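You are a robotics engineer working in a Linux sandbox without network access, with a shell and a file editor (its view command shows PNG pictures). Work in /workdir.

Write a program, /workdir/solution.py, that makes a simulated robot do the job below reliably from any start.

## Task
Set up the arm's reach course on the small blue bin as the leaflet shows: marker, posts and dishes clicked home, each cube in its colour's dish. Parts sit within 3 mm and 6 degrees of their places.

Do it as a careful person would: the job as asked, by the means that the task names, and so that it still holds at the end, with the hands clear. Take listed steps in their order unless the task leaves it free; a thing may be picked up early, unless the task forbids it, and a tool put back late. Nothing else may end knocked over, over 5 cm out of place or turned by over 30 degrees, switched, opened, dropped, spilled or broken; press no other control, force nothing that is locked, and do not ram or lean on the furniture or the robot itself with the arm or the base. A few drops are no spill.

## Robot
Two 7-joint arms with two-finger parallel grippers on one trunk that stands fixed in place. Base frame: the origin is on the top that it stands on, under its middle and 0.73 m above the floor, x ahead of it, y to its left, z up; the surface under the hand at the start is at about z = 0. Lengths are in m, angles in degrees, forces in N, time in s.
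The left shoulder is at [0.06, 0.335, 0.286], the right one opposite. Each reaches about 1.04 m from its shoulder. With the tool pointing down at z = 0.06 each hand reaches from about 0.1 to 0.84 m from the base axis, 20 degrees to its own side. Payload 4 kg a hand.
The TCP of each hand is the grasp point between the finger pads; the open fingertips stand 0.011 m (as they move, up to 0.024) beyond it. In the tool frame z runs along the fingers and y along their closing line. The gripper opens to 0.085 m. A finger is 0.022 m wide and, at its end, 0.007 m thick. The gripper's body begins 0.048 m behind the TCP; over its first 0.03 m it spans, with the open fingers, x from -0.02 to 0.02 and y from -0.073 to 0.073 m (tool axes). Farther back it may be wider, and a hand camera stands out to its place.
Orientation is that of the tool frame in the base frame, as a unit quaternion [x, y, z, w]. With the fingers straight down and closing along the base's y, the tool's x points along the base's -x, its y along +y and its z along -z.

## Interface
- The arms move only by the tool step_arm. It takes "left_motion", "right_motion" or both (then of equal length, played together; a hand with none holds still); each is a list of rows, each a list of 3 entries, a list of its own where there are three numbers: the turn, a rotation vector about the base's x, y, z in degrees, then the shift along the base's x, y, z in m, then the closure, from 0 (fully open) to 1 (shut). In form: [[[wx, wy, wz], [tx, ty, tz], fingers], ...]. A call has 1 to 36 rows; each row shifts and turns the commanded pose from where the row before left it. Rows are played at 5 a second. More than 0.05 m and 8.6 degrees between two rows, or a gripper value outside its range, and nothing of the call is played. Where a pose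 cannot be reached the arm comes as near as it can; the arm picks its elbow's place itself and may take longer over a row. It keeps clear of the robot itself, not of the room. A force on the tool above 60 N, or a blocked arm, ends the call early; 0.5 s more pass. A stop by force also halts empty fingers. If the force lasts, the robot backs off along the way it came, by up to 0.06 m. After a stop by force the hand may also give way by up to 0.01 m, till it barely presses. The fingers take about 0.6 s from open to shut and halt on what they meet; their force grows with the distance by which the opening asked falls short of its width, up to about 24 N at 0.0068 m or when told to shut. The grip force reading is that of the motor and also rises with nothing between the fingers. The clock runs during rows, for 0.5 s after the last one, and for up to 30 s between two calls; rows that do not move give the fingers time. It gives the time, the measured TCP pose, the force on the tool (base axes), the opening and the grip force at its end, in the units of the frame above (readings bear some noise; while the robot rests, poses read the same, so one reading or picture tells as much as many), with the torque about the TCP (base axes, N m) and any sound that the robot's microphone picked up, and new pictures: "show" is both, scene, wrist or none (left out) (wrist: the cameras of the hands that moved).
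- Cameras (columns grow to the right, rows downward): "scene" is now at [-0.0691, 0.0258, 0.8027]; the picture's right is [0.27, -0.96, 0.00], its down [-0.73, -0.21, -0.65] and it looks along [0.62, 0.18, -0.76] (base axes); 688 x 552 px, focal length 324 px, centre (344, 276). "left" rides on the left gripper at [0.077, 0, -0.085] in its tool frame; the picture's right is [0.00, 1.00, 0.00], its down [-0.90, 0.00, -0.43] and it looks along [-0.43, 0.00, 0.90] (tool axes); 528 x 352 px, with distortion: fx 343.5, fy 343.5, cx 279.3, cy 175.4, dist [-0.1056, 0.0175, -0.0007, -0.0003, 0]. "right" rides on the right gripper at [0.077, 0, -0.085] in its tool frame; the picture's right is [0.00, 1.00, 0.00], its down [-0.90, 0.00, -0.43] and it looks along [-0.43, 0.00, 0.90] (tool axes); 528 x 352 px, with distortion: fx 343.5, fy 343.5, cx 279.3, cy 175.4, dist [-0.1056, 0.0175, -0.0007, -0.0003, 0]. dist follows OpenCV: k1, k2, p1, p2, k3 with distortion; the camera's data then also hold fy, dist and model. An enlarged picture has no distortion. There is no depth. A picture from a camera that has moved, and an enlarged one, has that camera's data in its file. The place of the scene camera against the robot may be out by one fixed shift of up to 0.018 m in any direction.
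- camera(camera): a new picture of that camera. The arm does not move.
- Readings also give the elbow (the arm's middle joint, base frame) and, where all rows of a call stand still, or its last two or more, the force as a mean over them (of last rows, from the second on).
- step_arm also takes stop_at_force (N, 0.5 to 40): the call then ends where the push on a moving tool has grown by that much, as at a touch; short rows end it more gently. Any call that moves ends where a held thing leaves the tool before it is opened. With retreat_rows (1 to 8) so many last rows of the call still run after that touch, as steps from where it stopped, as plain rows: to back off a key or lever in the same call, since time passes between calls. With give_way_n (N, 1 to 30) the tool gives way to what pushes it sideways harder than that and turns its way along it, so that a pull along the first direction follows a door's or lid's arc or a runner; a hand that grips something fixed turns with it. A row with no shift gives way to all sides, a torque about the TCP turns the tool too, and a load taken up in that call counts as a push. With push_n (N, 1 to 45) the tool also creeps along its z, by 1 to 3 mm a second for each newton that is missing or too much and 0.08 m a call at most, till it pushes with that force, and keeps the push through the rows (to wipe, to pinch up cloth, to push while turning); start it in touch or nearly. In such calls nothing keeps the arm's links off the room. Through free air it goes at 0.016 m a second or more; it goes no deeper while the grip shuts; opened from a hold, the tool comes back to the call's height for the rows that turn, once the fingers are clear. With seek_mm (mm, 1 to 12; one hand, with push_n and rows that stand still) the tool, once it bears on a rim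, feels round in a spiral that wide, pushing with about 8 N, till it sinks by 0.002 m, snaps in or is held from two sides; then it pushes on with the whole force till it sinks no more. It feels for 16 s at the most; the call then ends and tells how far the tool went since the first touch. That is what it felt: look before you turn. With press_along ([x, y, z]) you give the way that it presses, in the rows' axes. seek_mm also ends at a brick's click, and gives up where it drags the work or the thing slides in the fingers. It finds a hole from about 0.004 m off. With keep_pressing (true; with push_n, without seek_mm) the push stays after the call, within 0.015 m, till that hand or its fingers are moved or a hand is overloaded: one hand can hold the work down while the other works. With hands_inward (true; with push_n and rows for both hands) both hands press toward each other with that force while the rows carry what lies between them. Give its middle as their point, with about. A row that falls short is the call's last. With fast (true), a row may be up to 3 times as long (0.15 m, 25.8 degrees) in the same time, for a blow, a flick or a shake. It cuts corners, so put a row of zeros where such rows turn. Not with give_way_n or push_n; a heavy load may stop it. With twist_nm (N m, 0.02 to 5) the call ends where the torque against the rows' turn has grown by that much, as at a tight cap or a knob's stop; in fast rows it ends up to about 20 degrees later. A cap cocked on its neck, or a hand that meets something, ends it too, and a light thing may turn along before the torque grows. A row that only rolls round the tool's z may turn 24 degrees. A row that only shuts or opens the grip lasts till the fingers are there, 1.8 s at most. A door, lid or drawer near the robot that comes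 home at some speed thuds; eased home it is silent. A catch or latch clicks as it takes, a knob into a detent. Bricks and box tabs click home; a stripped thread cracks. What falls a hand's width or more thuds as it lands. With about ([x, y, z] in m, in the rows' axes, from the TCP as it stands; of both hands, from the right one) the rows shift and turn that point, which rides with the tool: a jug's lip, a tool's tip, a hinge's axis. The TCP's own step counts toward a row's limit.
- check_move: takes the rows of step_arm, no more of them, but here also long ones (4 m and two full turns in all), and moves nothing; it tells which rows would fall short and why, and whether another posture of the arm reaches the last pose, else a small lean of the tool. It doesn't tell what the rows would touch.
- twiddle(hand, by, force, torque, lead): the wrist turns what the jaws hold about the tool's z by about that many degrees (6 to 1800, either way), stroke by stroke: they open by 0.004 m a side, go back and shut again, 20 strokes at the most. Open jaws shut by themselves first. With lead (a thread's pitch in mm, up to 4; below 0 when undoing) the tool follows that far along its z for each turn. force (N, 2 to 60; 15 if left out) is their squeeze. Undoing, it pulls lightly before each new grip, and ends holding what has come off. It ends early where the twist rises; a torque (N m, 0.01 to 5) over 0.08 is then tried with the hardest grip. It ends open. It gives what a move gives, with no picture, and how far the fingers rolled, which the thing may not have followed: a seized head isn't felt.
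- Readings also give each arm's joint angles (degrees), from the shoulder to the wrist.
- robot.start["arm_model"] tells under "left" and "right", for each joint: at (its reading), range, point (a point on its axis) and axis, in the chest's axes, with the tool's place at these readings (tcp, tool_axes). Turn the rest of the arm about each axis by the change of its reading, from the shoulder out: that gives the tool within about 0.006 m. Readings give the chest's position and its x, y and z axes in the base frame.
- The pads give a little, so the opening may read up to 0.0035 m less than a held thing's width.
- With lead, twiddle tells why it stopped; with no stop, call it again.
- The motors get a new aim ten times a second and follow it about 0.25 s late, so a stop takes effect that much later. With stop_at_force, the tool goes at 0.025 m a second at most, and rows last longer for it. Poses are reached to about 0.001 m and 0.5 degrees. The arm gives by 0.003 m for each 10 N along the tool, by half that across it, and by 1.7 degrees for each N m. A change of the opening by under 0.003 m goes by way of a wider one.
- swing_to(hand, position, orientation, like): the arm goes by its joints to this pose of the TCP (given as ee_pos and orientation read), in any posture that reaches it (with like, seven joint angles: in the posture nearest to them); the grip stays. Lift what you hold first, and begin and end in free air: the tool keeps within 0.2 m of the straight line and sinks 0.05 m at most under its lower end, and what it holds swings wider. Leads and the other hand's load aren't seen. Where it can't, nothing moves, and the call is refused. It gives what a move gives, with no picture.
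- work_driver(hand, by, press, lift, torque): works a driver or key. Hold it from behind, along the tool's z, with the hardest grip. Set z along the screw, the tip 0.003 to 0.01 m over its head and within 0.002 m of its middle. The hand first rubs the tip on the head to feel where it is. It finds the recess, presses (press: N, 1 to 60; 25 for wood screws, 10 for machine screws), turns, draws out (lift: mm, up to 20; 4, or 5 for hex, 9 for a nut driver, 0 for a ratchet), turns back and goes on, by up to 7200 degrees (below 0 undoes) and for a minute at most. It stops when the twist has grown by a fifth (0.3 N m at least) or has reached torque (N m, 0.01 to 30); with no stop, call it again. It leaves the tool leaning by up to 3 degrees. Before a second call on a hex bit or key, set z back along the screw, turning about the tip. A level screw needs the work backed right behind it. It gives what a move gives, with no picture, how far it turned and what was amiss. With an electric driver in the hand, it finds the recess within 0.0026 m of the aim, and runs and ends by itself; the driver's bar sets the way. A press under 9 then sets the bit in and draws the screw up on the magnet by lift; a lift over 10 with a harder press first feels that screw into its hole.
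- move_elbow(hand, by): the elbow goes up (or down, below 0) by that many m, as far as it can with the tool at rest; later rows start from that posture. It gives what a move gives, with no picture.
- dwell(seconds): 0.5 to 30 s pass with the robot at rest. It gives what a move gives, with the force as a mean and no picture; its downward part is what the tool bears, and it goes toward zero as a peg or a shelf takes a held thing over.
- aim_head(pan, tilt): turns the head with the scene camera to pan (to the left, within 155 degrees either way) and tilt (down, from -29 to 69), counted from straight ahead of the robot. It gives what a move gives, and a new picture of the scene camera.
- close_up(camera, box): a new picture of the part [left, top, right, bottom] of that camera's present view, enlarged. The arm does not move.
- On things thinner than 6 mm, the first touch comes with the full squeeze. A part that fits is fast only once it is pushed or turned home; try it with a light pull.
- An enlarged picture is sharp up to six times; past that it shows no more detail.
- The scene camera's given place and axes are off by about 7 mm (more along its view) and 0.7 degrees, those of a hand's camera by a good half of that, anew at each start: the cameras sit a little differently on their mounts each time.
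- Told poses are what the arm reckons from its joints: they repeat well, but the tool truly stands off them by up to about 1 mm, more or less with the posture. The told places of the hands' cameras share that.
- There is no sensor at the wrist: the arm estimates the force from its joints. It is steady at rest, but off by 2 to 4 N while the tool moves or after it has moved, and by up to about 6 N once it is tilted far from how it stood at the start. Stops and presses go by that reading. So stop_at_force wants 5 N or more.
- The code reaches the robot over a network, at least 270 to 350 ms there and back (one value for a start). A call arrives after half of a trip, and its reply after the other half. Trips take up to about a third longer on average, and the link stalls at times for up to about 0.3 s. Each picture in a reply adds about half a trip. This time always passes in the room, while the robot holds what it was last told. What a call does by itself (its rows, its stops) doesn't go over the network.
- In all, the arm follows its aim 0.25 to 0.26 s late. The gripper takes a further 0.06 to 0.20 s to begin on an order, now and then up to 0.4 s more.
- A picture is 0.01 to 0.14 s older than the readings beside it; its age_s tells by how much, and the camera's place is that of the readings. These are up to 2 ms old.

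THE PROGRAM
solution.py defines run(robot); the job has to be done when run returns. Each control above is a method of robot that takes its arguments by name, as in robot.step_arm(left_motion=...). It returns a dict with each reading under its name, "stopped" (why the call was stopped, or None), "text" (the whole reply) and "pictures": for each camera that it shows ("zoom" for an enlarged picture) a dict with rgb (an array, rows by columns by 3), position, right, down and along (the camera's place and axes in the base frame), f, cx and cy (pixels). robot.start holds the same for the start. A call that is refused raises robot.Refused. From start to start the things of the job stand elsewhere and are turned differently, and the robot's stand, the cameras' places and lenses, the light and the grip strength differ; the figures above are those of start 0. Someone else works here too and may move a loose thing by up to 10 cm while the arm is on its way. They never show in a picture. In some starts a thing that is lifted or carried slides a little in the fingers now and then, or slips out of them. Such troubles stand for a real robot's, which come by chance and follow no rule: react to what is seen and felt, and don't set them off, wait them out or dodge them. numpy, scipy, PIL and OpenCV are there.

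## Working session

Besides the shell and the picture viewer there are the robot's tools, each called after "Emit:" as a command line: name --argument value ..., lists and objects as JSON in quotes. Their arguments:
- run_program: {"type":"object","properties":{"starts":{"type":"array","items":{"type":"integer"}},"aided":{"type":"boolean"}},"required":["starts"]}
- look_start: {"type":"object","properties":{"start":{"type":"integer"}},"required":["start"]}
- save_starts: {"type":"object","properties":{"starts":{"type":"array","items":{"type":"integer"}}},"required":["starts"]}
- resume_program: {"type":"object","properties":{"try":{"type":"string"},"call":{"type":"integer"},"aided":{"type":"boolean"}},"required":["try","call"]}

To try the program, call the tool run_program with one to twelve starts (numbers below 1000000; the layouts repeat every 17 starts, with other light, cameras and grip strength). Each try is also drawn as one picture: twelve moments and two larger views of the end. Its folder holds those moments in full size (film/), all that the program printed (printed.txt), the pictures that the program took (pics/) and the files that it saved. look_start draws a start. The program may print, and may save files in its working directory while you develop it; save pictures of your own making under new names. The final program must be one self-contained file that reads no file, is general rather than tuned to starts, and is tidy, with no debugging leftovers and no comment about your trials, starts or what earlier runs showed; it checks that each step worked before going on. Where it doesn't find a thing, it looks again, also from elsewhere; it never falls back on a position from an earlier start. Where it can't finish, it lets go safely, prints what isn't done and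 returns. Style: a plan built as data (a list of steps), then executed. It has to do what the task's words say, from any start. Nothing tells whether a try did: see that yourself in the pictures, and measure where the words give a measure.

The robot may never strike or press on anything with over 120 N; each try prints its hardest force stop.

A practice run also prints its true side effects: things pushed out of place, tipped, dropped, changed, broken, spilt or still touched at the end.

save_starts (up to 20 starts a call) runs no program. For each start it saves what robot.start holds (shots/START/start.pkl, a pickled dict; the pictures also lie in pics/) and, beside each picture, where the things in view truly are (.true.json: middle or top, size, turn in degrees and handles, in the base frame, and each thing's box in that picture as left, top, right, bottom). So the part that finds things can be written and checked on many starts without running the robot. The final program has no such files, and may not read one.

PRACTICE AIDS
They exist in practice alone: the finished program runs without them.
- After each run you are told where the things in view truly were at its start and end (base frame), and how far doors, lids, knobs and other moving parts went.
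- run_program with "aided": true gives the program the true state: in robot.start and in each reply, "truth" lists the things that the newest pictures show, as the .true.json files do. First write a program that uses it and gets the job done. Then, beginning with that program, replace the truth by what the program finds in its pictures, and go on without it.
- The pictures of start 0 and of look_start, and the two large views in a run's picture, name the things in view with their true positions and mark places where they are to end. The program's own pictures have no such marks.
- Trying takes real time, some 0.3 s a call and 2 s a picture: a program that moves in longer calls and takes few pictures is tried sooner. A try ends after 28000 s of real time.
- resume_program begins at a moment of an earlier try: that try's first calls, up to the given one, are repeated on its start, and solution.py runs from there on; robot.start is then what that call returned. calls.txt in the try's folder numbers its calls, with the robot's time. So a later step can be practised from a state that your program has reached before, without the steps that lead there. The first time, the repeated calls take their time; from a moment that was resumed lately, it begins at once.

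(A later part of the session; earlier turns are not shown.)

```bash
cd /workdir && cat src/30_plan.py
```

```text
# ---------------------------------------------------------------- planning

class Arm:
    """One arm's kinematics, from the model that the robot tells, and the mount of its camera."""

    def __init__(self, start, side):
        model = start["arm_model"][side]
        axes, origin = np.array(start["chest axes"]).T, np.array(start["chest position"])
        self.side = side
        self.mount = None
        self.told = np.radians(model["at"])
        self.limits = np.radians(model["range"]).T
        self.points = np.array(model["point"]) @ axes.T + origin
        self.axes = unit(np.array(model["axis"]) @ axes.T)
        self.tool = make_pose(Rotation.from_matrix(axes @ np.array(model["tool_axes"]).T).as_matrix(),
                              axes @ model["tcp"] + origin)
        tool, points, axes = (values[0] for values in self.forward(np.zeros((1, 7))))
        self.signs = np.sign(axes[:, 1] + axes[:, 2])
        self.stretched = tool[:3, :3]
        self.shoulder = np.append(points[0, :2], points[1, 2])
        self.upper, self.fore, self.hand = np.diff([*points[1::2, 2], tool[2, 3]])
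        outward = np.sign(self.shoulder[1])
        self.parking = make_pose(turn("z", np.radians(-120 * outward)) @ TOOL_DOWN, (0.24, 0.62 * outward, 0.40))

    def forward(self, joints):
        """Tool poses, points on the joints and the joints' axes for rows of joint angles."""
        rotation, shift = np.tile(np.eye(3), (len(joints), 1, 1)), np.zeros((len(joints), 3))
        points, axes = [], []
        for point, axis, angle in zip(self.points, self.axes, (joints - self.told).T):
            points.append(rotation @ point + shift)
            axes.append(rotation @ axis)
            rotation = rotation @ Rotation.from_rotvec(angle[:, None] * axis).as_matrix()
            shift = points[-1] - rotation @ point
        return make_pose(rotation, shift) @ self.tool, np.stack(points, 1), np.stack(axes, 1)

    def inverse(self, tools):
        """Joint angles with the elbow up for rows of tool poses, and the room (radians) left to the limits."""
        aims = tools[:, :3, 3].copy()
        for _ in range(3):
            reach = aims - self.hand * tools[:, :3, 2] - self.shoulder
            bend = np.arccos(np.clip(((reach ** 2).sum(1) - self.upper ** 2 - self.fore ** 2)
                                     / (2 * self.upper * self.fore), -1, 1))
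            pan = np.arctan2(reach[:, 1], reach[:, 0])
            lift = (np.arctan2(np.hypot(reach[:, 0], reach[:, 1]), reach[:, 2])
                    - np.arctan2(self.fore * np.sin(bend), self.upper + self.fore * np.cos(bend)))
            wrist = (turn("z", pan) @ turn("y", lift + bend)).swapaxes(1, 2) @ tools[:, :3, :3] @ self.stretched.T
            pitch = np.arccos(np.clip(wrist[:, 2, 2], -1, 1))
            joints = self.signs * np.stack([pan, lift, 0 * pan, bend, np.arctan2(wrist[:, 1, 2], wrist[:, 0, 2]),
                                            pitch, np.arctan2(wrist[:, 2, 1], -wrist[:, 2, 0])], 1)
            misses = tools[:, :3, 3] - self.forward(joints)[0][:, :3, 3]
            aims += misses
        room = np.minimum(joints - self.limits[0], self.limits[1] - joints).min(1)
        room = np.minimum.reduce([room, pitch - np.radians(12), bend - np.radians(12)])
        return joints, np.where(np.linalg.norm(misses, axis=1) < 0.008, room, -1)

    def balls(self, joints, hand, tools=None):
        """Centres (a set for each row of joints) and radii of the hand's balls, then of the arm's."""
        found, points, _ = self.forward(joints)
        shoulder, elbow, wrist = (points[:, None, k] for k in (1, 3, 5))
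        shares = np.linspace(0.4, 1, 5)[:, None], np.linspace(0.15, 1, 7)[:, None]
        centres = [to_world(found if tools is None else tools, hand[:, :3]),
                   shoulder + shares[0] * (elbow - shoulder), elbow + shares[1] * (wrist - elbow)]
        return np.concatenate(centres, 1), np.concatenate([hand[:, 3], [0.05] * 4, [0.07], [0.05] * 6, [0.06]])


def finger_reach(opening):
    """How far the fingertips stand beyond the TCP."""
    return np.sqrt(0.057 ** 2 - (opening / 2 - 0.0051) ** 2) - 0.032


def both_sides(balls):
    balls = np.array(balls, float)
    return np.concatenate([balls, balls[balls[:, 1] > 0] * (1, -1, 1, 1)])


def finger_balls(opening):
    """Balls (x, y, z, radius in the tool frame) that cover the fingers."""
    half, tip = opening / 2, finger_reach(opening)
    pads = [(x, half + 0.0035, tip - back, 0.0037) for x in (-0.0075, 0, 0.0075) for back in (0.0035, 0.015, 0.028)]
    return both_sides(pads + [(0, half + 0.008, tip - back, 0.007) for back in (0.014, 0.027)])


def body_balls(opening):
    """Balls that cover the rest of the hand and its cameras."""
    half, tip = opening / 2, finger_reach(opening)
    links = [(x, half + 0.008, tip - 0.044, 0.011) for x in (-0.006, 0.006)]
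    links += list(np.linspace((0, half + 0.024, tip - 0.05, 0.012), (0, 0.060, -0.08, 0.014), 4))
    palm = [(0, 0.015, -0.068, 0.021), (0, 0.025, -0.09, 0.022), (-0.042, 0, -0.095, 0.019), (-0.042, 0, -0.112, 0.019)]
    stem = [(0, 0, z, 0.043) for z in np.linspace(-0.125, -0.265, 5)]
    cameras = [(0.081, 0, -0.098, 0.024), (0.055, 0, -0.112, 0.012), (0.062, 0, -0.155, 0.023), (0.062, 0.03, -0.155, 0.023)]
    return both_sides(links + palm + stem + cameras)


def load_balls(part, grip):
    """Small balls on a held part; grip is its pose in the tool frame."""
    points = to_world(grip, part.shape.edges(np.array([1.0, 0, 0]))[0][::3])
    return np.concatenate([points, np.full(points.shape[:-1] + (1,), 0.002)], -1)


def clearance(obstacles, centres, radii, fingers=0):
    """The least gap beyond the margins for each set of balls, and the same but for fingers near a floor."""
    least = roomy = np.full(centres.shape[:-2], np.inf)
    for item in obstacles:
        gaps = item.shape.distance(to_local(item.pose, centres)) - radii - item.margin
        least = np.minimum(least, gaps.min(-1))
        roomy = np.minimum(roomy, gaps[..., fingers * item.floor:].min(-1))
    return least, roomy


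def find_route(arm, obstacles, hand, start, goal, barred):
    """Postures that lead clear of everything from start to goal, or None. Barred lists (from, to) pairs."""
    ends = np.array([start, goal])
    tools = arm.forward(ends)[0]
    slack = clearance(obstacles, *arm.balls(ends, hand))[0] - 0.002

    def clear(first, second):
        joints = np.linspace(first, second, int(3 + np.abs(second - first).sum() / 0.03))
        away = cdist(arm.forward(joints)[0][:, :3, 3], tools[:, :3, 3])
        wanted = np.minimum((slack + 0.2 * away).min(1), 0.02)
        return ((clearance(obstacles, *arm.balls(joints, hand))[0] >= wanted).all()
                and not any(np.abs(np.array(pair) - [first, second]).max() < 0.05 for pair in barred))

    random = np.random.default_rng(len(barred))
    raised, room = arm.inverse(np.concatenate([shifted(tools, UP * height) for height in (0.04, 0.08, 0.15, 0.25)]))
    between = np.linspace(start, goal, 7)
    lifted = [between - np.eye(7)[1] * angle for angle in (0.15, 0.3, 0.5)]
    scattered = np.repeat(lifted[1], 12, 0) + random.normal(0, 0.3, (84, 7))
    nodes = np.clip(np.concatenate([raised[room > 0.05], *lifted, scattered]), *(arm.limits + [[0.05], [-0.05]]))
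    nodes = np.concatenate([ends, nodes[clearance(obstacles, *arm.balls(nodes, hand))[0] > 0]])
    places = arm.forward(nodes)[0][:, :3, 3]
    lengths = 0.3 + cdist(nodes, nodes, "chebyshev") + 0.15 * cdist(nodes, nodes, "cityblock") + 3 * cdist(places, places)
    checked = {}
    while len(checked) < 600:
        before = dijkstra(lengths, indices=0, return_predecessors=True)[1]
        if before[1] < 0:
            break
        route = [1]
        while route[0] != 0:
            route.insert(0, before[route[0]])
        for leg in zip(route, route[1:]):
            checked[leg] = checked.get(leg) or clear(*nodes[list(leg)])
            if not checked[leg]:
                lengths[leg] = np.inf
                break
        else:
            return nodes[route]
    return None


def approach(tools):
    """The way out from tool poses: straight up by LIFT, then back along the fingers to the hover pose."""
    up = LIFT * np.array([0, 0.5, 1, 1, 1, 1])[:, None]
    back = BACK / 3 * np.array([0, 0, 0, 1, 2, 3])[:, None]
    tools = tools[..., None, :, :]
    return shifted(tools, up * UP - back * tools[..., :3, 2])


def serving_costs(arm, world, part, tools, grips, spare, leeway=0.0):
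    """How awkward it is to take or leave the part at each tool pose; infinite where it can't be done."""
    ways = approach(tools)
    count = ways.shape[1]
    joints, room = arm.inverse(ways.reshape(-1, 4, 4))
    joints, room = joints.reshape(-1, count, 7), room.reshape(-1, count).min(1)
    usable = (room > 0.06 - 25 * leeway) & (np.ptp(joints, axis=1).max(1) < 0.9) & (tilt_of(tools) > 170 - STEEPEST)
    costs = np.full(len(tools), np.inf)
    if usable.any():
        ways, grips, obstacles = ways[usable], grips[usable], world.obstacles(without=part)
        fingers = np.concatenate([finger_balls(part.width), finger_balls(part.width + spare)])
        hand = np.concatenate([fingers, body_balls(part.width + spare)])
        balls = arm.balls(joints[usable].reshape(-1, 7), hand, ways.reshape(-1, 4, 4))
        least, roomy = (gaps.reshape(-1, count).min(1) for gaps in clearance(obstacles, *balls, len(fingers)))
        load = to_world(ways[:, 2:] @ grips[:, None], load_balls(part, np.eye(4))[:, :3])
        carried = clearance(obstacles, load, 0.001)[0].min(1)
        middles = to_world(ways[:, 0] @ grips, part.shape.middle[None])[:, 0]
        blind = sum(hidden(obstacles, middles, to_world(ways[:, k], CAMERA_PLACE[None])[:, 0]) for k in (2, -1))
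        costs[usable] = np.where((least > -leeway) & (carried > -leeway),
                                 2.5 * ramp(roomy, 0.018, 0) ** 2 + ramp(carried, 0.008, 0) + 2.0 * blind
                                 + ramp(room[usable], 0.35, 0.06), np.inf)
    return costs, joints[:, -1]


def spun(part, pose):
    """The poses that look the same as this one and keep the y axis, along which the fingers close, level."""
    poses = pose @ make_pose(turn("z", part.shape.spins))
    return poses[np.abs(poses[:, 2, 1]) < 0.3]


# Pick and place are tool poses; grip is the part's pose in the tool frame.
Move = namedtuple("Move", "cost arm pick grip spare place")


def pick_options(arm, world, part, pose, joints, style):
    """For each lean of the tool against the part, the best way to take it in a style."""
    shape, reach, opening = part.shape, finger_reach(part.width), part.width + style.spare
    leans = np.radians(np.arange(-180, 180, 10))
    rotations = turn("z", np.radians(style.twist)) @ TOOL_DOWN @ turn("y", leans) @ turn("x", np.radians(style.roll))
    lowest = {"dish": 0.005, "cube": 0.011}.get(part.kind, max(PEG + 0.004, shape.height - 0.046))
    heights = np.where(np.cos(leans) > 0.2, lowest + 0.010 * np.cos(leans) + FINGER_HALF * np.abs(np.sin(leans)),
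                       shape.middle[2])
    bases = spun(part, pose)
    tools = bases[:, None] @ make_pose(rotations, heights[:, None] * UP - (reach - 0.010) * rotations[:, :, 2])
    corners = [(x, side * opening / 2, reach) for x in (-FINGER_HALF, FINGER_HALF) for side in (-1, 1)]
    short = world.floor(to_world(pose, shape.middle)) + 0.002 - to_world(tools, corners)[..., 2].min(-1)
    tools = shifted(tools, np.maximum(short, style.higher)[..., None] * UP)
    grips = np.linalg.inv(tools) @ bases[:, None]

    axis = to_world(grips, np.linspace(shape.low, shape.high, 40)[:, None] * UP)
    padded = (np.abs(axis[..., 0]) < FINGER_HALF) & (axis[..., 2] < reach) & (axis[..., 2] > reach - 0.037)
    contact = padded.mean(-1) * (shape.high - shape.low) / min(shape.high - shape.low, 0.016)
    hand = np.concatenate([finger_balls(opening) + (0, 0, 0, 0.005), body_balls(opening)])
    free = (shape.distance(to_world(np.linalg.inv(grips), hand[:, :3])) - hand[:, 3]).min(-1)
    costs = (2 * ramp(contact, 1, 0.5) + 8 * np.abs(bases[:, None, 2, 1]) + 1.2 * (leans - 0.1) ** 2
             + 0.8 * np.radians(180 - tilt_of(tools)) ** 2 + 200 * style.higher + 0.06 * np.hypot(style.twist, style.roll))
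    tried = (contact > 0.5) & (free > -0.003) & (tilt_of(tools) > 179 - STEEPEST)
    costs[~tried] = np.inf
    if tried.any():
        serving, postures = serving_costs(arm, world, part, tools[tried], grips[tried], style.spare)
        costs[tried] += serving + 0.25 * np.abs(postures - joints).max(1) + 0.1 * np.abs(postures[:, 6])
    return [Move(costs[best, k], arm, tools[best, k], grips[best, k], style.spare, None)
            for k, best in enumerate(costs.argmin(0)) if costs[best, k] < np.inf]


def place_options(move, world, part, goals):
    """The move, completed for each of the goals that it can serve. The cheapest come first."""
    tools = goals @ np.linalg.inv(move.grip)
    costs, postures = serving_costs(move.arm, world, part, tools, np.broadcast_to(move.grip, tools.shape), LET_GO)
    costs += 0.2 * np.abs(postures - move.arm.inverse(move.pick[None])[0]).max(1)
    return [move._replace(cost=move.cost + costs[k], place=tools[k]) for k in np.argsort(costs) if costs[k] < np.inf]


def direct_move(picks, world, part):
    """The cheapest of the picks that can take the part straight to its place, or None."""
    best = None
    for pick in picks:
        if best is not None and pick.cost > best.cost:
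            break
        for move in place_options(pick, world, part, spun(part, world.goal(part)))[:1]:
            best = move if best is None or move.cost < best.cost else best
    return best


def side_moves(picks, world, part):
    """Moves that set the part down on a free spot of the table, upright if possible."""
    cells = table_cells(world)
    cells = cells[Delaunay(np.array(world.table_spots)[:, :2]).find_simplex(cells[:, :2]) >= 0]
    room = gap([item for item in world.obstacles(without=part) if item is not TABLE], cells + 0.015 * UP)
    costs = 3 * ramp(room, 0.10, 0.04) + 4 * np.linalg.norm(cells - part.middle, axis=1)
    spots = []
    for k in np.argsort(costs):
        if room[k] > 0.04 and len(spots) < 4 and all(np.linalg.norm(cells[k] - other) > 0.07 for other in spots):
            spots.append(cells[k])
    tilts = [0] if part.kind == "cube" else [0, resting_tilt(part), -resting_tilt(part)]
    rotations = [turn("z", yaw) @ turn("y", tilt) for yaw in np.radians(np.arange(0, 360, 30)) for tilt in tilts]
    goals = np.reshape([resting_pose(part.shape, rotation, cell) for cell in spots for rotation in rotations], (-1, 4, 4))
    moves = [move for pick in picks[:12] if spots for move in place_options(pick, world, part, goals)[:4]]
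    return sorted(moves, key=lambda move: move.cost + tilt_of(move.place @ move.grip) / 30)


def can_carry(move, world, part):
    """Whether there is a route for the held part from the pick to the place."""
    hand = np.concatenate([finger_balls(part.width), body_balls(part.width), load_balls(part, move.grip)])
    ends = move.arm.inverse(approach(np.array([move.pick, move.place]))[:, -1])[0]
    return find_route(move.arm, world.obstacles(without=part) + [LOW_AIR], hand, *ends, []) is not None


def table_cells(world):
    """Points 3 cm apart on what is level around the plate."""
    x, y = np.mgrid[-0.6:0.6:0.03, -0.6:0.6:0.03].reshape(2, -1)
    cells = to_world(world.plate, np.column_stack([x, y, 0 * x])[np.hypot(x, y) < 0.6])
    cells[:, 2] = world.floor(cells)
    return cells


def best_view(arm, world, hand, joints, target, distance, points, weights, earlier=()):
    """The tool pose whose camera looks at target and sees the most weight of the points, or None.

    It keeps to small moves, or, with earlier views given, to turns unlike theirs.
    """
    sides = [(0, 0)] + list(itertools.product(np.radians(np.arange(0, 360, 45)), np.radians([18, 36])))
    rolls = turn("z", np.radians(np.arange(0, 360, 30)))
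    obstacles, covers = world.obstacles(), world.fixtures()
    best, best_worth = None, 0
    for bearing, lean in sides:
        rotations = turn("z", bearing) @ turn("y", lean) @ TOOL_DOWN @ rolls @ turn("x", np.radians(-7))
        eye = target + distance * turn("z", bearing) @ turn("y", lean) @ UP
        tools = make_pose(rotations, eye) @ np.linalg.inv(make_pose(CAMERA_AXES, CAMERA_PLACE))
        postures, room = arm.inverse(tools)
        usable = (room > 0.1) & (clearance(obstacles, *arm.balls(postures, hand, tools))[0] > 0.015)
        if not usable.any():
            continue
        x, y, depth = np.moveaxis((points - eye) @ rotations, -1, 0)
        shown = (np.abs(x) < 0.68 * depth) & (np.abs(y) < 0.45 * depth) & ((y < 0.17 * depth) | (np.abs(x) < 0.28 * depth))
        seen = (shown & (depth < 0.6) & ~hidden(covers, points, eye)) @ weights / weights.sum()
        worth = seen * (1 - 0.3 * lean) * (1 - 0.06 * np.abs(postures - joints).max(1))
        if len(earlier):
            alike = np.einsum("nij,mij->nm", tools[:, :3, :3], np.array(earlier)[:, :3, :3]).max(1)
            worth = seen * (0.2 + np.arccos(np.clip((alike - 1) / 2, 0, 1)))
        if (worth * usable).max() > best_worth:
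            best, best_worth = tools[(worth * usable).argmax()], (worth * usable).max()
    return best
```

```bash
cd /workdir && cat src/40_move.py src/90_dev.py
```

```text
# ---------------------------------------------------------------- moving

class Hands:
    """Works one arm at a time while the other is parked, and knows what the fingers hold."""

    def __init__(self, robot, world):
        self.robot, self.world = robot, world
        self.state = robot.start
        self.arms = [Arm(robot.start, side) for side in ("left", "right")]
        world.arm_bases = [Obstacle(Round((0, 0.34, 0.05)), make_pose(place=(*arm.shoulder[:2], 0)), 0.008, False)
                           for arm in self.arms]
        self.closure = 0.0
        self.held = None
        self.grip = None

    def call(self, control, **arguments):
        reply = getattr(self.robot, control)(**arguments)
        self.state = {**self.state, "heard": None, "stopped": None, **reply}
        if self.held is not None and self.opening < self.held.width - 0.007:
            part, self.held = self.held, None
            part.lose(self.tool @ self.grip)
            raise Setback(f"the {part.name} slipped out of the fingers")
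        return reply

    def joints(self, arm=None):
        return np.radians(self.state[f"{(arm or self.arm).side}_joint angles"])

    @property
    def tool(self):
        rotation = Rotation.from_quat(self.state[f"{self.arm.side}_orientation"])
        return make_pose(rotation.as_matrix(), self.state[f"{self.arm.side}_ee_pos"])

    @property
    def opening(self):
        return min(self.state[f"{self.arm.side}_grip_width"], FULL_OPENING)

    def balls(self):
        """The balls of the hand and of what it holds."""
        load = [] if self.held is None else [load_balls(self.held, self.grip)]
        return np.concatenate([finger_balls(self.opening), body_balls(self.opening), *load])

    def fingers(self):
        """The fingers as obstacles to the camera's view."""
        finger, tip = Block(FINGER_HALF, 0.010, 0.08), finger_reach(self.opening)
        return [Obstacle(finger, self.tool @ make_pose(place=(0, side * (self.opening / 2 + 0.0095), tip - 0.08)), 0, False)
                for side in (-1, 1)]

    def mind(self, arm, parked=False):
        """Makes the arm other than this one an obstacle: as it stands, or as it would when parked."""
        other, = (each for each in self.arms if each is not arm)
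        joints = other.inverse(other.parking[None])[0] if parked else self.joints(other)[None]
        centres, radii = other.balls(joints, body_balls(FULL_OPENING)[::2])
        self.world.idle_arm = Obstacle(Balls(centres[0], radii), np.eye(4), 0.02, False)

    def select(self, arm):
        self.mind(arm)
        self.arm = arm
        self.closure = 1 - self.opening / FULL_OPENING

    def park(self):
        if np.linalg.norm(self.tool[:3, 3] - self.arm.parking[:3, 3]) > 0.02:
            self.travel(self.arm.parking)

    def step(self, rows, **options):
        return self.call("step_arm", **{f"{self.arm.side}_motion": rows}, **options)

    def still(self, count=1):
        return [[[0, 0, 0], [0, 0, 0], self.closure]] * count

    def set_opening(self, opening):
        self.closure = float(np.clip(1 - opening / FULL_OPENING, 0, 1))
        self.step(self.still())

    def glide(self, *targets, touch=None):
        """Goes in straight lines through the targets. With touch (N) it tells whether that force stopped it."""
        rows, start = [], self.tool
        for target in targets:
            spin = Rotation.from_matrix(target[:3, :3] @ start[:3, :3].T).as_rotvec(degrees=True)
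            shift = target[:3, 3] - start[:3, 3]
            count = int(max(np.linalg.norm(shift) / 0.015, np.linalg.norm(spin) / 4)) + 1
            rows += [[(spin / count).tolist(), (shift / count).tolist(), self.closure]] * count
            start = target
        self.step(rows[:36], **({"stop_at_force": touch} if touch else {}))
        return bool(self.state["stopped"])

    def reach(self, *targets, touch=None):
        """Like glide, where nothing should be in the way."""
        self.glide(*targets, touch=touch)
        if np.linalg.norm(self.tool[:3, 3] - targets[-1][:3, 3]) > 0.005:
            raise Setback("the hand was stopped on its way")

    def withdraw(self):
        """Goes up and back to the hover pose."""
        self.glide(*approach(self.tool)[[2, -1]])

    def travel(self, target):
        """Swings to a pose in free air, around what is in the way."""
        goal, barred = self.arm.inverse(target[None])[0][0], []
        while len(barred) < 6:
            route = find_route(self.arm, self.world.obstacles(without=self.held) + [LOW_AIR], self.balls(),
                               self.joints(), goal, barred)
            if route is None:
                break
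            try:
                for leg in zip(route, route[1:]):
                    for joints in np.linspace(*leg, int(np.abs(leg[1] - leg[0]).max() / 1.8) + 2)[1:]:
                        self.swing(target if np.allclose(joints, goal) else self.arm.forward(joints[None])[0][0], joints)
                return
            except self.robot.Refused:
                barred.append(leg)
        raise Setback("the arm found no way")

    def swing(self, pose, joints):
        self.call("swing_to", hand=self.arm.side, position=pose[:3, 3].tolist(),
                  orientation=Rotation.from_matrix(pose[:3, :3]).as_quat().tolist(), like=np.degrees(joints).tolist())
        if np.linalg.norm(self.tool[:3, 3] - pose[:3, 3]) > 0.02:
            raise Setback("the arm was stopped on its way")

    def look(self):
        picture = self.call("camera", camera=self.arm.side)["pictures"][self.arm.side]
        return View(picture, np.zeros(6) if self.arm.mount is None else self.arm.mount)

    def look_at(self, target, distance, points, weights=None, earlier=()):
        """Goes to a good view of the points around target and takes it; None where there is none."""
        weights = np.ones(len(points)) if weights is None else weights
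        pose = best_view(self.arm, self.world, self.balls(), self.joints(), target, distance, points, weights, earlier)
        if pose is None:
            return None
        self.travel(pose)
        return self.look()


# ================================================================ DEV HOOKS
import pickle as _pk, time as _time, copy as _copy, traceback as _tb
_LOG = open("log.txt", "w", buffering=1)
_J = {}
def _log(*a):
    print("%6.1f" % _J["job"].hands.state["t"] if "job" in _J else "", *a, file=_LOG)
def _mm(v): return np.round(np.asarray(v) * 1000, 1).tolist()
def _truth(part, pose):
    if pose is None: return "nopose"
    T = _J["job"].hands.state.get("truth") or []
    c = [t for t in T if t["name"].endswith(part.kind)]
    m = to_world(pose, [0, 0, part.shape.height / 2])
    if not c: return "at%s tilt%.1f" % (np.round(m, 3).tolist(), tilt_of(pose))
    t = min(c, key=lambda t: np.linalg.norm(m - t["centre"]))
    y = " dyaw%.0f" % ((np.degrees(yaw_of(pose)) - t["yaw"] + 45) % 90 - 45) if part.kind == "cube" else ""
    return "at%s err%s tilt%.1f/%s%s" % (np.round(m, 3).tolist(), _mm(m - t["centre"]), tilt_of(pose), t["tilt"], y)
def _wrap(cls, name):
    def deco(f):
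        old = getattr(cls, name)
        setattr(cls, name, lambda self, *a, **k: f(old, self, *a, **k))
    return deco
@_wrap(Job, "__init__")
def _(old, self, robot):
    old(self, robot); _J["job"] = self; _J["n"] = 0; _J["calls"] = 0
@_wrap(Hands, "call")
def _(old, self, control, **k):
    _J["calls"] += 1
    try:
        r = old(self, control, **k)
    except self.robot.Refused as e:
        _log("   REFUSED", control, str(e)[:200]); raise
    if "pictures" in r and r["pictures"]: _J["pic"] = r["pictures"]
    s = self.arm.side
    if r.get("stopped") or r.get("heard") or "push_n" in k:
        went = [l.split(":")[1].strip() for l in r["text"].split("\n") if "went since" in l]
        _log("   #%d" % _J["calls"], control, {a: b for a, b in k.items() if a in ("push_n", "stop_at_force")}, str(r.get("stopped"))[:90], "heard", r.get("heard"), went, "F", r.get(s + "_force"), "w", r.get(s + "_grip_width"))
    elif "short" in r.get("text", ""):
        _log("   #%d" % _J["calls"], control, [l for l in r["text"].split("\n") if "short" in l])
    return r
@_wrap(Hands, "swing")
def _(old, self, pose, joints):
    old(self, pose, joints)
    d = np.degrees(np.abs(self.joints() - joints).max())
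    if d > 12: _log("   swing posture differs", np.degrees(joints).round(), np.degrees(self.joints()).round())
@_wrap(Hands, "look")
def _(old, self):
    v = old(self); _J["n"] += 1
    p = dict(_J["pic"][self.arm.side]); p["png"] = cv2.imencode(".png", p.pop("rgb"))[1]
    w = self.world
    _pk.dump(dict(pic=p, truth=self.state.get("truth"), mount=self.arm.mount, tool=self.tool, opening=self.opening, held=self.held and self.held.name, grip=self.grip,
                  plate=w.plate, leaflet=w.leaflet, parts={q.name: (q.pose, q.score, q.home) for q in (w.holder, *w.parts.values())}, call=_J["calls"], side=self.arm.side), open("look%03d.pkl" % _J["n"], "wb"))
    _log("  look%03d #%d" % (_J["n"], _J["calls"]))
    return v
@_wrap(Hands, "set_opening")
def _(old, self, o):
    old(self, o)
    if o == 0: _log("   closed", self.opening, self.state[self.arm.side + "_grasp_force"], self.state[self.arm.side + "_force"])
@_wrap(Job, "calibrate")
def _(old, self):
    old(self); m = self.hands.arm.mount
    _log("calibrated", self.hands.arm.side, _mm(m[:3]), np.degrees(m[3:]).round(2), "plate", self.world.plate[:3, 3].round(4), np.degrees(yaw_of(self.world.plate)).round(2))
@_wrap(Job, "find_leaflet")
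def _(old, self):
    old(self); L = self.world.leaflet
    _log("leaflet", None if L is None else (L[:2, 3].round(3), np.degrees(yaw_of(L)).round()))
@_wrap(Job, "find_parts")
def _(old, self):
    old(self)
    _log("parts", [(p.name, round(float(p.score), 2), None if p.pose is None else p.middle.round(2).tolist() + [round(float(tilt_of(p.pose)))]) for p in (self.world.holder, *self.world.parts.values())])
@_wrap(Job, "choose_move")
def _(old, self, part):
    m = old(self, part)
    _log(" move", part.name, m.arm.side, "lean%.0f cost%.1f spare%d" % (np.degrees(np.arctan2(m.grip[0, 2], -m.grip[2, 2])), m.cost, m.spare * 1000), "" if m.place is None else "SIDE %s" % m.place[:3, 3].round(2))
    return m
@_wrap(Job, "aim")
def _(old, self, part, move, limit):
    before = part.middle; m = old(self, part, move, limit)
    _log("   aim", "ok" if m else "REPLAN", "s%.2f" % part.score, _truth(part, part.pose), "moved", None if part.pose is None else _mm(part.middle - before))
    return m
@_wrap(Job, "check_grip")
def _(old, self, part, view):
    g = self.hands.grip; _J["fits"] = []; old(self, part, view); n = self.hands.grip; mid = part.shape.middle
    _log("   grip", _J["fits"], "moved", _mm(to_world(n, mid) - to_world(g, mid)), np.degrees(Rotation.from_matrix(n[:3, :3] @ g[:3, :3].T).as_rotvec()).round(1).tolist(), _truth(part, self.hands.tool @ n))
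@_wrap(Fitter, "fit")
def _(old, self, *a, **k):
    s = old(self, *a, **k); _J.setdefault("fits", []).append(round(float(s.score), 2)); return s
@_wrap(Job, "check_plate")
def _(old, self, view):
    b = self.world.plate; ok = old(self, view); p = self.world.plate
    _log("   plate", ok, len(match_holes(view, p)[0]), _mm(p[:3, 3] - b[:3, 3]), "%.2f" % np.degrees(yaw_of(p) - yaw_of(b)), "z%.4f" % p[2, 3])
    return ok
@_wrap(Job, "press")
def _(old, self, part, force):
    old(self, part, force)
    _log("   pressed", part.clicked, "vs goal", _mm((self.hands.tool @ self.hands.grip)[:3, 3] - self.world.goal(part)[:3, 3]))
@_wrap(Job, "sits")
def _(old, self, part, view):
    _J["fits"] = []; ok = old(self, part, view)
    _log("   sits", part.name, ok, _J["fits"], np.round(np.array(self.world.offset(part)) * [1000, 1000, 1], 1).tolist() if part.pose is not None else None, _truth(part, part.pose))
    return ok
_execute = execute
def execute(job, step):
    if step.arguments and step.arguments[0].home: return True
    if _J.get("stop"): return True
    _log("==", step.title, "#%d" % _J["calls"], "cpu%.0f" % _time.process_time())
    def action(job, *a):
        try: return step.action(job, *a)
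        except (Setback, job.hands.robot.Refused) as e:
            _log("!! SETBACK", e); _J["setbacks"] = _J.get("setbacks", 0) + 1
            if _J["setbacks"] >= MAX_SETBACKS: _J["stop"] = True
            raise
    try:
        ok = _execute(job, step._replace(action=action))
    except Exception:
        _log(_tb.format_exc()); raise
    if step.title == STOP_AFTER: _J["stop"] = True
    return ok
```

```bash
cd /workdir && cat src/50_job.py
```

```text
# ---------------------------------------------------------------- the job

class Job:
    """Carries out the steps of the plan."""

    def __init__(self, robot):
        self.world = World(build_kit())
        self.hands = Hands(robot, self.world)

    # Getting to know the table

    def find_bin(self):
        """Finds the plate with the head camera, parking the arms where they are in the way."""
        hands = self.hands
        aims = [None] + [(pan, tilt) for tilt in (50, 66) for pan in (15, 55, -25, -65)]
        for parked, tries in ((hands.arms[1], aims[:1]), (hands.arms[0], aims)):
            hands.select(parked)
            hands.park()
            for aim in tries:
                reply = hands.call("aim_head", pan=aim[0], tilt=aim[1]) if aim else hands.call("camera", camera="scene")
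                self.world.plate = self.plate_in_scene(View(reply["pictures"]["scene"]))
                if self.world.plate is not None:
                    hands.select(hands.arms[0])
                    return
        raise Setback("the peg plate was not found")

    def plate_in_scene(self, view):
        blue = blur(np.float32(view.likeness(BLUE, 1)), 0.08 * view.focal)
        for pixel in peaks(blue, 0.15 * view.focal, 0.08, 4):
            near = view.on_level(pixel, PLATE_TOP)
            half = np.minimum(np.array([0.30, 0.24]) * view.scale(near), view.size / 2)
            middle = np.clip(pixel, half, view.size - half)
            if np.hypot(*near[:2]) < 1.2:
                box = [int(edge) for edge in (*middle - half, *middle + half)]
                zoom = self.hands.call("close_up", camera="scene", box=box)["pictures"]["zoom"]
                plate = find_plate(View(zoom, cast=view.cast), near)
                if plate is not None:
                    return plate
        return None

    def find_leaflet(self):
        """Finds the leaflet's stand, the one tall thing near the bin. Till then the hand stays above its height."""
        world = self.world
        self.use(min(self.hands.arms, key=lambda arm: np.linalg.norm(arm.shoulder - world.plate[:3, 3])), False)
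        spread = np.array([[x, y, 0] for x in (-0.2, -0.1, 0, 0.1, 0.2) for y in (-0.08, 0, 0.08)])
        best_pose, best_score = None, 1.2
        for tried, bearing in enumerate(np.radians([0, 25, -25, 90, -90, 180])):
            if best_score > 2 or (best_pose is not None and tried >= 3):
                break
            frame = world.plate @ make_pose(turn("z", bearing)) @ make_pose(place=(0, 0.38, -0.02))
            view = self.hands.look_at(frame[:3, 3], 0.48, to_world(frame, spread))
            pose, score = (None, 0) if view is None else find_leaflet(view)
            if score > best_score:
                best_pose, best_score = pose, score
        world.leaflet, world.stay_high = best_pose, False

    def use(self, arm, calibrated=True):
        """Changes to an arm. Its camera is measured against the plate's holes before its first work."""
        if arm is not self.hands.arm:
            self.hands.park()
            self.hands.select(arm)
        if calibrated and arm.mount is None:
            self.calibrate()

    def calibrate(self):
        sightings, tools = [], []
        for distance in (0.36, 0.27, 0.22, 0.30, 0.24, 0.28, 0.33):
            view = self.view_plate(distance, tools)
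            tools.append(self.hands.tool)
            holes, pixels = match_holes(view, self.world.plate)
            if len(holes) >= 6:
                sightings.append((view, holes, pixels))
            if len(sightings) >= 4:
                plate, mount, misfit = adjust(sightings, self.world.plate, np.zeros(6))
                if misfit < 0.6:
                    self.hands.arm.mount = mount
                    self.world.move_plate(plate)
                    return
                sightings.pop(0)
        raise Setback("the hand camera could not be measured against the plate")

    def view_plate(self, distance, earlier=()):
        """Takes a view of the whole plate and finds the plate in it anew."""
        plate = self.world.plate
        points = to_world(plate, np.concatenate([HOLES, [[x, STRIPE_ROW, 0] for x in (-0.05, 0, 0.05)]]) + 0.003 * UP)
        view = self.hands.look_at(plate[:3, 3], distance, points, earlier=earlier)
        if view is None:
            raise Setback("the hand camera cannot be brought over the plate")
        found = find_plate(view, plate[:3, 3]) if distance > 0.3 else None
        if found is not None:
            self.world.move_plate(found)
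        return view

    def check_plate(self, view):
        """Brings the plate's pose up to date from the holes in a view; tells whether they were found."""
        holes, pixels = match_holes(view, self.world.plate)
        if len(holes) < 4:
            return False
        plate, _, misfit = adjust([(view, holes, pixels)], self.world.plate)
        if misfit < 1:
            self.world.move_plate(plate)
        return misfit < 1

    def find_parts(self):
        world = self.world
        self.use(self.hands.arm)
        self.search([world.holder, *world.parts.values()], world.plate[:3, 3], 0.38, 10)
        corners = [(x * 0.08, y * 0.14, 0) for x in (-1, 1) for y in (-1, 1)]
        world.table_spots += [*to_world(world.plate, corners), *(arm.shoulder for arm in self.hands.arms)]

    def search(self, wanted, centre, spread, views):
        """Looks around a centre, each time where most is still unseen, till the wanted parts are found."""
        world, hands = self.world, self.hands
        cells = table_cells(world) + 0.012 * UP
        weights = np.exp(-(np.linalg.norm((cells - centre)[:, :2], axis=1) / spread) ** 2)
        weights *= gap(world.fixtures(), cells) > 0.005
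        if len(wanted) > 1:
            weights *= cells[:, 2] < LID_FLOOR
        neighbours = ramp(cdist(cells, cells), 0.17, 0.08)
        for _ in range(3 * views):
            if views == 0 or all(part.score > SURE for part in wanted):
                break
            best = (neighbours @ weights).argmax()
            near = np.linalg.norm(cells - cells[best], axis=1) < 0.3
            view = hands.look_at(cells[best], 0.38, cells[near], weights[near])
            weights *= 1 - 0.5 * neighbours[best]
            if view is not None:
                views -= 1
                self.notice(view, searching=True)
                shown = (view.shows(view.project(cells), 15) & (np.linalg.norm(cells - view.eye, axis=1) < 0.6)
                         & ~hidden(world.fixtures() + hands.fingers(), cells, view.eye))
                weights[shown] *= 0.04

    def notice(self, view, searching=False):
        """Brings the loose parts up to date with a view. Where two claim one spot, the better fit has it."""
        world = self.world
        loose = [part for part in (world.holder, *world.parts.values()) if not part.home]
        for part in loose:
            obstacles = world.fixtures(without=part) + self.hands.fingers()
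            seen = None if part.pose is None else follow(view, part, obstacles)
            if seen is not None and seen.score > FOLLOWED:
                part.pose = seen.pose
                part.score = max(part.score, seen.score * seen.alone, FOLLOWED)
            elif seen is not None:
                part.score, part.last_place = 0.0, part.middle
            if part.score < SURE or (searching and part.score < 0.9):
                seen = spot(view, world, part, obstacles)
                if seen.score > max(part.score + 0.03, FOUND):
                    part.pose, part.score = seen.pose, seen.score
        placed = [part for part in loose[1:] if part.pose is not None]
        for worse, better in itertools.combinations(sorted(placed, key=lambda part: part.score), 2):
            if worse.pose is not None and np.linalg.norm(worse.middle - better.middle) < 0.35 * (worse.width + better.width):
                worse.pose, worse.score = None, 0.0
        world.table_spots += [part.middle for part in placed if part.score > SURE]

    def locate(self, part):
        """Looks for a part whose pose isn't known: first where it was last, then farther around."""
        if part.score == 0 and part.last_place is not None:
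            self.search([part], part.last_place, 0.15, 3)
        for arm in sorted(self.hands.arms, key=lambda arm: arm is not self.hands.arm):
            if part.score == 0:
                self.use(arm)
                self.search([part], self.world.plate[:3, 3], 0.45, 10)
        if part.score == 0:
            part.ruled_out.clear()
            raise Setback(f"the {part.name} was not found")

    # Putting a part in its place

    def install(self, part):
        if part.home:
            return
        if part.base is not None and not part.base.home:
            raise Setback(f"the {part.base.name} is not in its place")
        for _ in range(4):
            move = self.fetch(part)
            if move.place is not None:
                self.set_down(part, move.place)
                continue
            self.seat(part)
            if self.check(part, self.hands.look()):
                return
            raise Setback(f"the {part.name} is not home")
        raise Setback(f"the {part.name} could not be taken so that it fits")

    def nearly_home(self, part):
        across, upward, tilt = self.world.offset(part)
        return part.kind != "cube" and across < 0.004 and upward < part.entry - 0.002 and tilt < 15

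    def choose_move(self, part):
        """The best way to take the part. It has a place only where the part first has to be set down elsewhere."""
        world = self.world
        move = direct_move(self.picks(part, part.pose, SQUARE_STYLES), world, part)
        if move is not None:
            return move._replace(place=None)
        styles = [style for style in SQUARE_STYLES + SKEW_STYLES if part.kind == "cube" or style.twist == 0]
        moves = side_moves(self.picks(part, part.pose, styles), world, part)
        moves = [move for move in moves[:30] if can_carry(move, world, part)]
        for move in moves[:12]:
            if direct_move(self.picks(part, move.place @ move.grip, SQUARE_STYLES[:1]), world, part) is not None:
                return move
        if not moves:
            part.ruled_out += [part.middle] * (part.score < SURE)
            part.lose(part.pose)
            raise Setback(f"the {part.name} cannot be reached")
        return moves[0]

    def picks(self, part, pose, styles):
        """The ways to take a part with either arm; changing arms counts against a way."""
        picks = []
        for arm in self.hands.arms:
            extra = 0 if arm is self.hands.arm else 1.5 if arm.mount is not None else 2.5
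            self.hands.mind(arm, parked=arm is not self.hands.arm)
            picks += [pick._replace(cost=pick.cost + extra) for style in styles
                      for pick in pick_options(arm, self.world, part, pose, self.hands.joints(arm), style)]
        self.hands.mind(self.hands.arm)
        return sorted(picks, key=lambda pick: pick.cost)

    def fetch(self, part):
        """Grips the part, looking at it on the way since it may have been moved."""
        hands, world = self.hands, self.world
        for _ in range(5):
            self.locate(part)
            move = self.choose_move(part)
            self.use(move.arm)
            hands.set_opening(part.width + move.spare)
            hands.travel(approach(move.pick)[-1])
            move = self.aim(part, move, 0.015)
            if move is None:
                continue
            hands.reach(approach(move.pick)[2], touch=8)
            move = self.aim(part, move, 0.006)
            if move is None:
                hands.glide(shifted(hands.tool, -BACK * hands.tool[:3, 2]))
                continue
            hands.reach(move.pick, touch=8)
            hands.set_opening(0)
            if not -0.005 < hands.opening - part.width < (0.004 if move.place is None else 0.014):
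                part.score, part.last_place = 0.0, part.middle
                raise Setback(f"the fingers missed the {part.name}")
            hands.held, hands.grip = part, np.linalg.inv(hands.tool) @ move.pick @ move.grip
            hands.grip[1, 3] = move.grip[1, 3]
            return move
        raise Setback(f"the {part.name} was not where it had been seen")

    def aim(self, part, move, limit):
        """Looks at the part and corrects the move; None if the part is off by more than limit or hemmed in."""
        before = part.pose
        self.notice(self.hands.look())
        if part.score == 0:
            part.ruled_out.append(to_world(before, part.shape.middle))
            return None
        change = part.pose @ np.linalg.inv(before)
        pick = change @ move.pick
        if np.linalg.norm(pick[:3, 3] - move.pick[:3, 3]) > limit or np.trace(change[:3, :3]) < 2.9:
            return None
        cost = serving_costs(move.arm, self.world, part, pick[None], move.grip[None], move.spare, 0.0015)[0][0]
        return move._replace(pick=pick) if cost < np.inf else None

    def set_down(self, part, place):
        """Carries the held part to a pose on the table and leaves it there."""
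        hands = self.hands
        hands.withdraw()
        hands.travel(approach(place)[-1])
        hands.reach(approach(place)[2], touch=8)
        hands.glide(shifted(place, -0.001 * UP), touch=5)
        self.release(part)

    def release(self, part):
        hands = self.hands
        part.pose, part.score, hands.held = hands.tool @ hands.grip, FOLLOWED, None
        hands.set_opening(max(part.width, hands.opening) + LET_GO)
        hands.withdraw()

    def seat(self, part):
        """Takes the held part to its place, puts it in and lets go."""
        hands = self.hands
        if self.nearly_home(part):
            self.press(part, 28)
            self.release(part)
            return
        for force in (20, 24, 28):
            hands.withdraw()
            place = self.line_up(part)
            if part.kind == "cube":
                hands.glide(shifted(place, -0.003 * UP), touch=5)
            else:
                self.press(part, force)
            if part.clicked or hands.tool[2, 3] - place[2, 3] < 0.003:
                self.release(part)
                return
        raise Setback(f"the {part.name} does not go in")

    def line_up(self, part):
        """Brings the held part just over its place. Gives the tool's pose for the part at home."""
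        hands, world = self.hands, self.world
        for _ in range(3):
            moves = place_options(Move(0, hands.arm, hands.tool, hands.grip, LET_GO, None), world, part, spun(part, world.goal(part)))
            if not moves:
                break
            hands.travel(approach(moves[0].place)[-1])
            place = self.realign(part, moves[0].place)
            if place is None:
                continue
            hands.reach(approach(place)[2], shifted(place, (part.entry + 0.006) * UP), touch=8)
            place = self.realign(part, place)
            if place is None:
                hands.withdraw()
                continue
            hands.glide(shifted(place, (part.entry + 0.002) * UP), touch=8)
            return place
        raise Setback(f"the {part.name} cannot be lined up with its place")

    def realign(self, part, place):
        """Looks at the plate and the held part and corrects the place; None if it has to be planned anew."""
        hands, world = self.hands, self.world
        view = hands.look()
        if not self.check_plate(view):
            self.check_plate(self.view_plate(0.36))
            return None
        self.check_grip(part, view)
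        places = spun(part, world.goal(part)) @ np.linalg.inv(hands.grip)
        corrected = places[np.einsum("nij,ij->n", places[:, :3, :3], place[:3, :3]).argmax()]
        usable = serving_costs(hands.arm, world, part, corrected[None], hands.grip[None], LET_GO, 0.0015)[0][0] < np.inf
        return corrected if usable and np.linalg.norm(corrected[:3, 3] - place[:3, 3]) < 0.02 else None

    def check_grip(self, part, view):
        """Measures how the part sits in the fingers, where it may have slid or turned."""
        hands = self.hands
        pose = hands.tool @ hands.grip
        fitter = Fitter(view, part, to_world(pose, part.shape.middle), hands.fingers())
        pivot = to_local(hands.grip, (0, 0, finger_reach(part.width) - 0.010))
        best = Sighting(pose, FOLLOWED, 0)
        for spread in ((0.001, 0.0007, 0.001, 1, 2, 0), (0.003, 0.0007, 0.005, 1, 7, 0), (0.006, 0.0007, 0.012, 1, 20, 0)):
            seen = fitter.fit(pose, spread, axes=hands.tool[:3, :3], pivot=pivot, give_up=-1)
            if seen.score > best.score + 0.04:
                best = seen
        hands.grip = np.linalg.inv(hands.tool) @ best.pose

    def press(self, part, force):
        """Feels the held part into its seat and pushes it home; the microphone tells whether it clicked."""
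        hands = self.hands
        hands.step(hands.still(8), push_n=force, seek_mm=4, press_along=[0, 0, -1])
        part.clicked = part.clicked or "snap" in str(hands.state["heard"])

    def check(self, part, view=None):
        """Looks whether the part sits in its place: in the view given, and if need be from another side."""
        for _ in range(2):
            if view is None:
                middle = to_world(self.world.goal(part), part.shape.middle)
                view = self.hands.look_at(middle, 0.22, (middle + 0.02 * UP)[None], earlier=[self.hands.tool])
            if view is not None:
                self.check_plate(view)
                if self.sits(part, view):
                    return True
            view = None
        return False

    def sits(self, part, view):
        """Measures a part at its place and tells whether it is home."""
        world = self.world
        goal = world.goal(part)
        fitter = Fitter(view, part, goal[:3, 3], world.fixtures(without=part) + self.hands.fingers())
        best = Sighting(None, FOLLOWED - 0.05, 0)
        for shift, tilt in ((0.001, 2), (0.004, 8)):
            seen = free_fit(fitter, goal, shift, tilt)
            if seen.score > best.score + 0.05:
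                best = seen
        if best.pose is None:
            part.score, part.last_place, part.home = 0.0, goal[:3, 3], False
            return False
        part.pose, part.score = best.pose, best.score
        across, upward, tilt = world.offset(part)
        part.home = (part.clicked or part.kind == "cube") and across < 0.003 and abs(upward) < 0.003 and tilt < 6
        return part.home

    def recover(self):
        """After a setback: sets down what is held, opens the fingers and gets clear."""
        hands, part = self.hands, self.hands.held
        if part is not None:
            hands.withdraw()
            part.pose = hands.tool @ hands.grip
            moves = side_moves([Move(0, hands.arm, hands.tool, hands.grip, LET_GO, None)], self.world, part)
            if moves:
                self.set_down(part, moves[0].place)
        elif hands.tool[2, 3] < 0.25:
            hands.set_opening(hands.opening + LET_GO)
            hands.withdraw()

    # Finishing

    def inspect(self):
        """Looks at the course from up to three sides. What no view shows in its place counts as not done."""
        world, hands = self.world, self.hands
        placed = [part for part in world.parts.values() if part.home]
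        doubted, tools = [part for part in placed if not any(other.base is part for other in placed)], []
        while doubted and len(tools) < 3:
            points = np.array([part.middle + 0.02 * UP for part in doubted])
            view = hands.look_at(points.mean(0), 0.25, points, earlier=tools)
            tools.append(hands.tool)
            if view is not None and self.check_plate(view):
                doubted = [part for part in doubted if not self.sits(part, view)]
        for part in doubted:
            while part.base is not None and not part.home:
                part = part.base
                self.check(part)

    def park(self):
        self.hands.park()


Step = namedtuple("Step", "title action arguments tries essential")


def build_plan(parts):
    plan = [Step("find the bin", Job.find_bin, (), 2, True),
            Step("find the leaflet's stand", Job.find_leaflet, (), 2, True),
            Step("find the parts", Job.find_parts, (), 2, True)]
    building = [Step(f"put in the {part.name}", Job.install, (part,), 5, False) for part in parts.values()]
    mending = [step._replace(tries=2) for step in building]
    return (plan + building + [Step("inspect the course", Job.inspect, (), 2, False)] + mending
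            + [Step("take the hand away", Job.park, (), 2, False)])


def execute(job, step):
    """Carries out a step, recovering after each setback. Tells whether it worked."""
    for _ in range(step.tries):
        try:
            step.action(job, *step.arguments)
            return True
        except (Setback, job.hands.robot.Refused) as trouble:
            print(f"{step.title}: {trouble}")
        try:
            job.recover()
        except (Setback, job.hands.robot.Refused) as trouble:
            print(f"getting clear: {trouble}")
    return False


def run(robot):
    job = Job(robot)
    for step in build_plan(job.world.parts):
        if not execute(job, step) and step.essential:
            break
    missing = [part.name for part in job.world.parts.values() if not part.home]
    print("Not done: " + ", ".join(missing) if missing else "The course is set up.")
```

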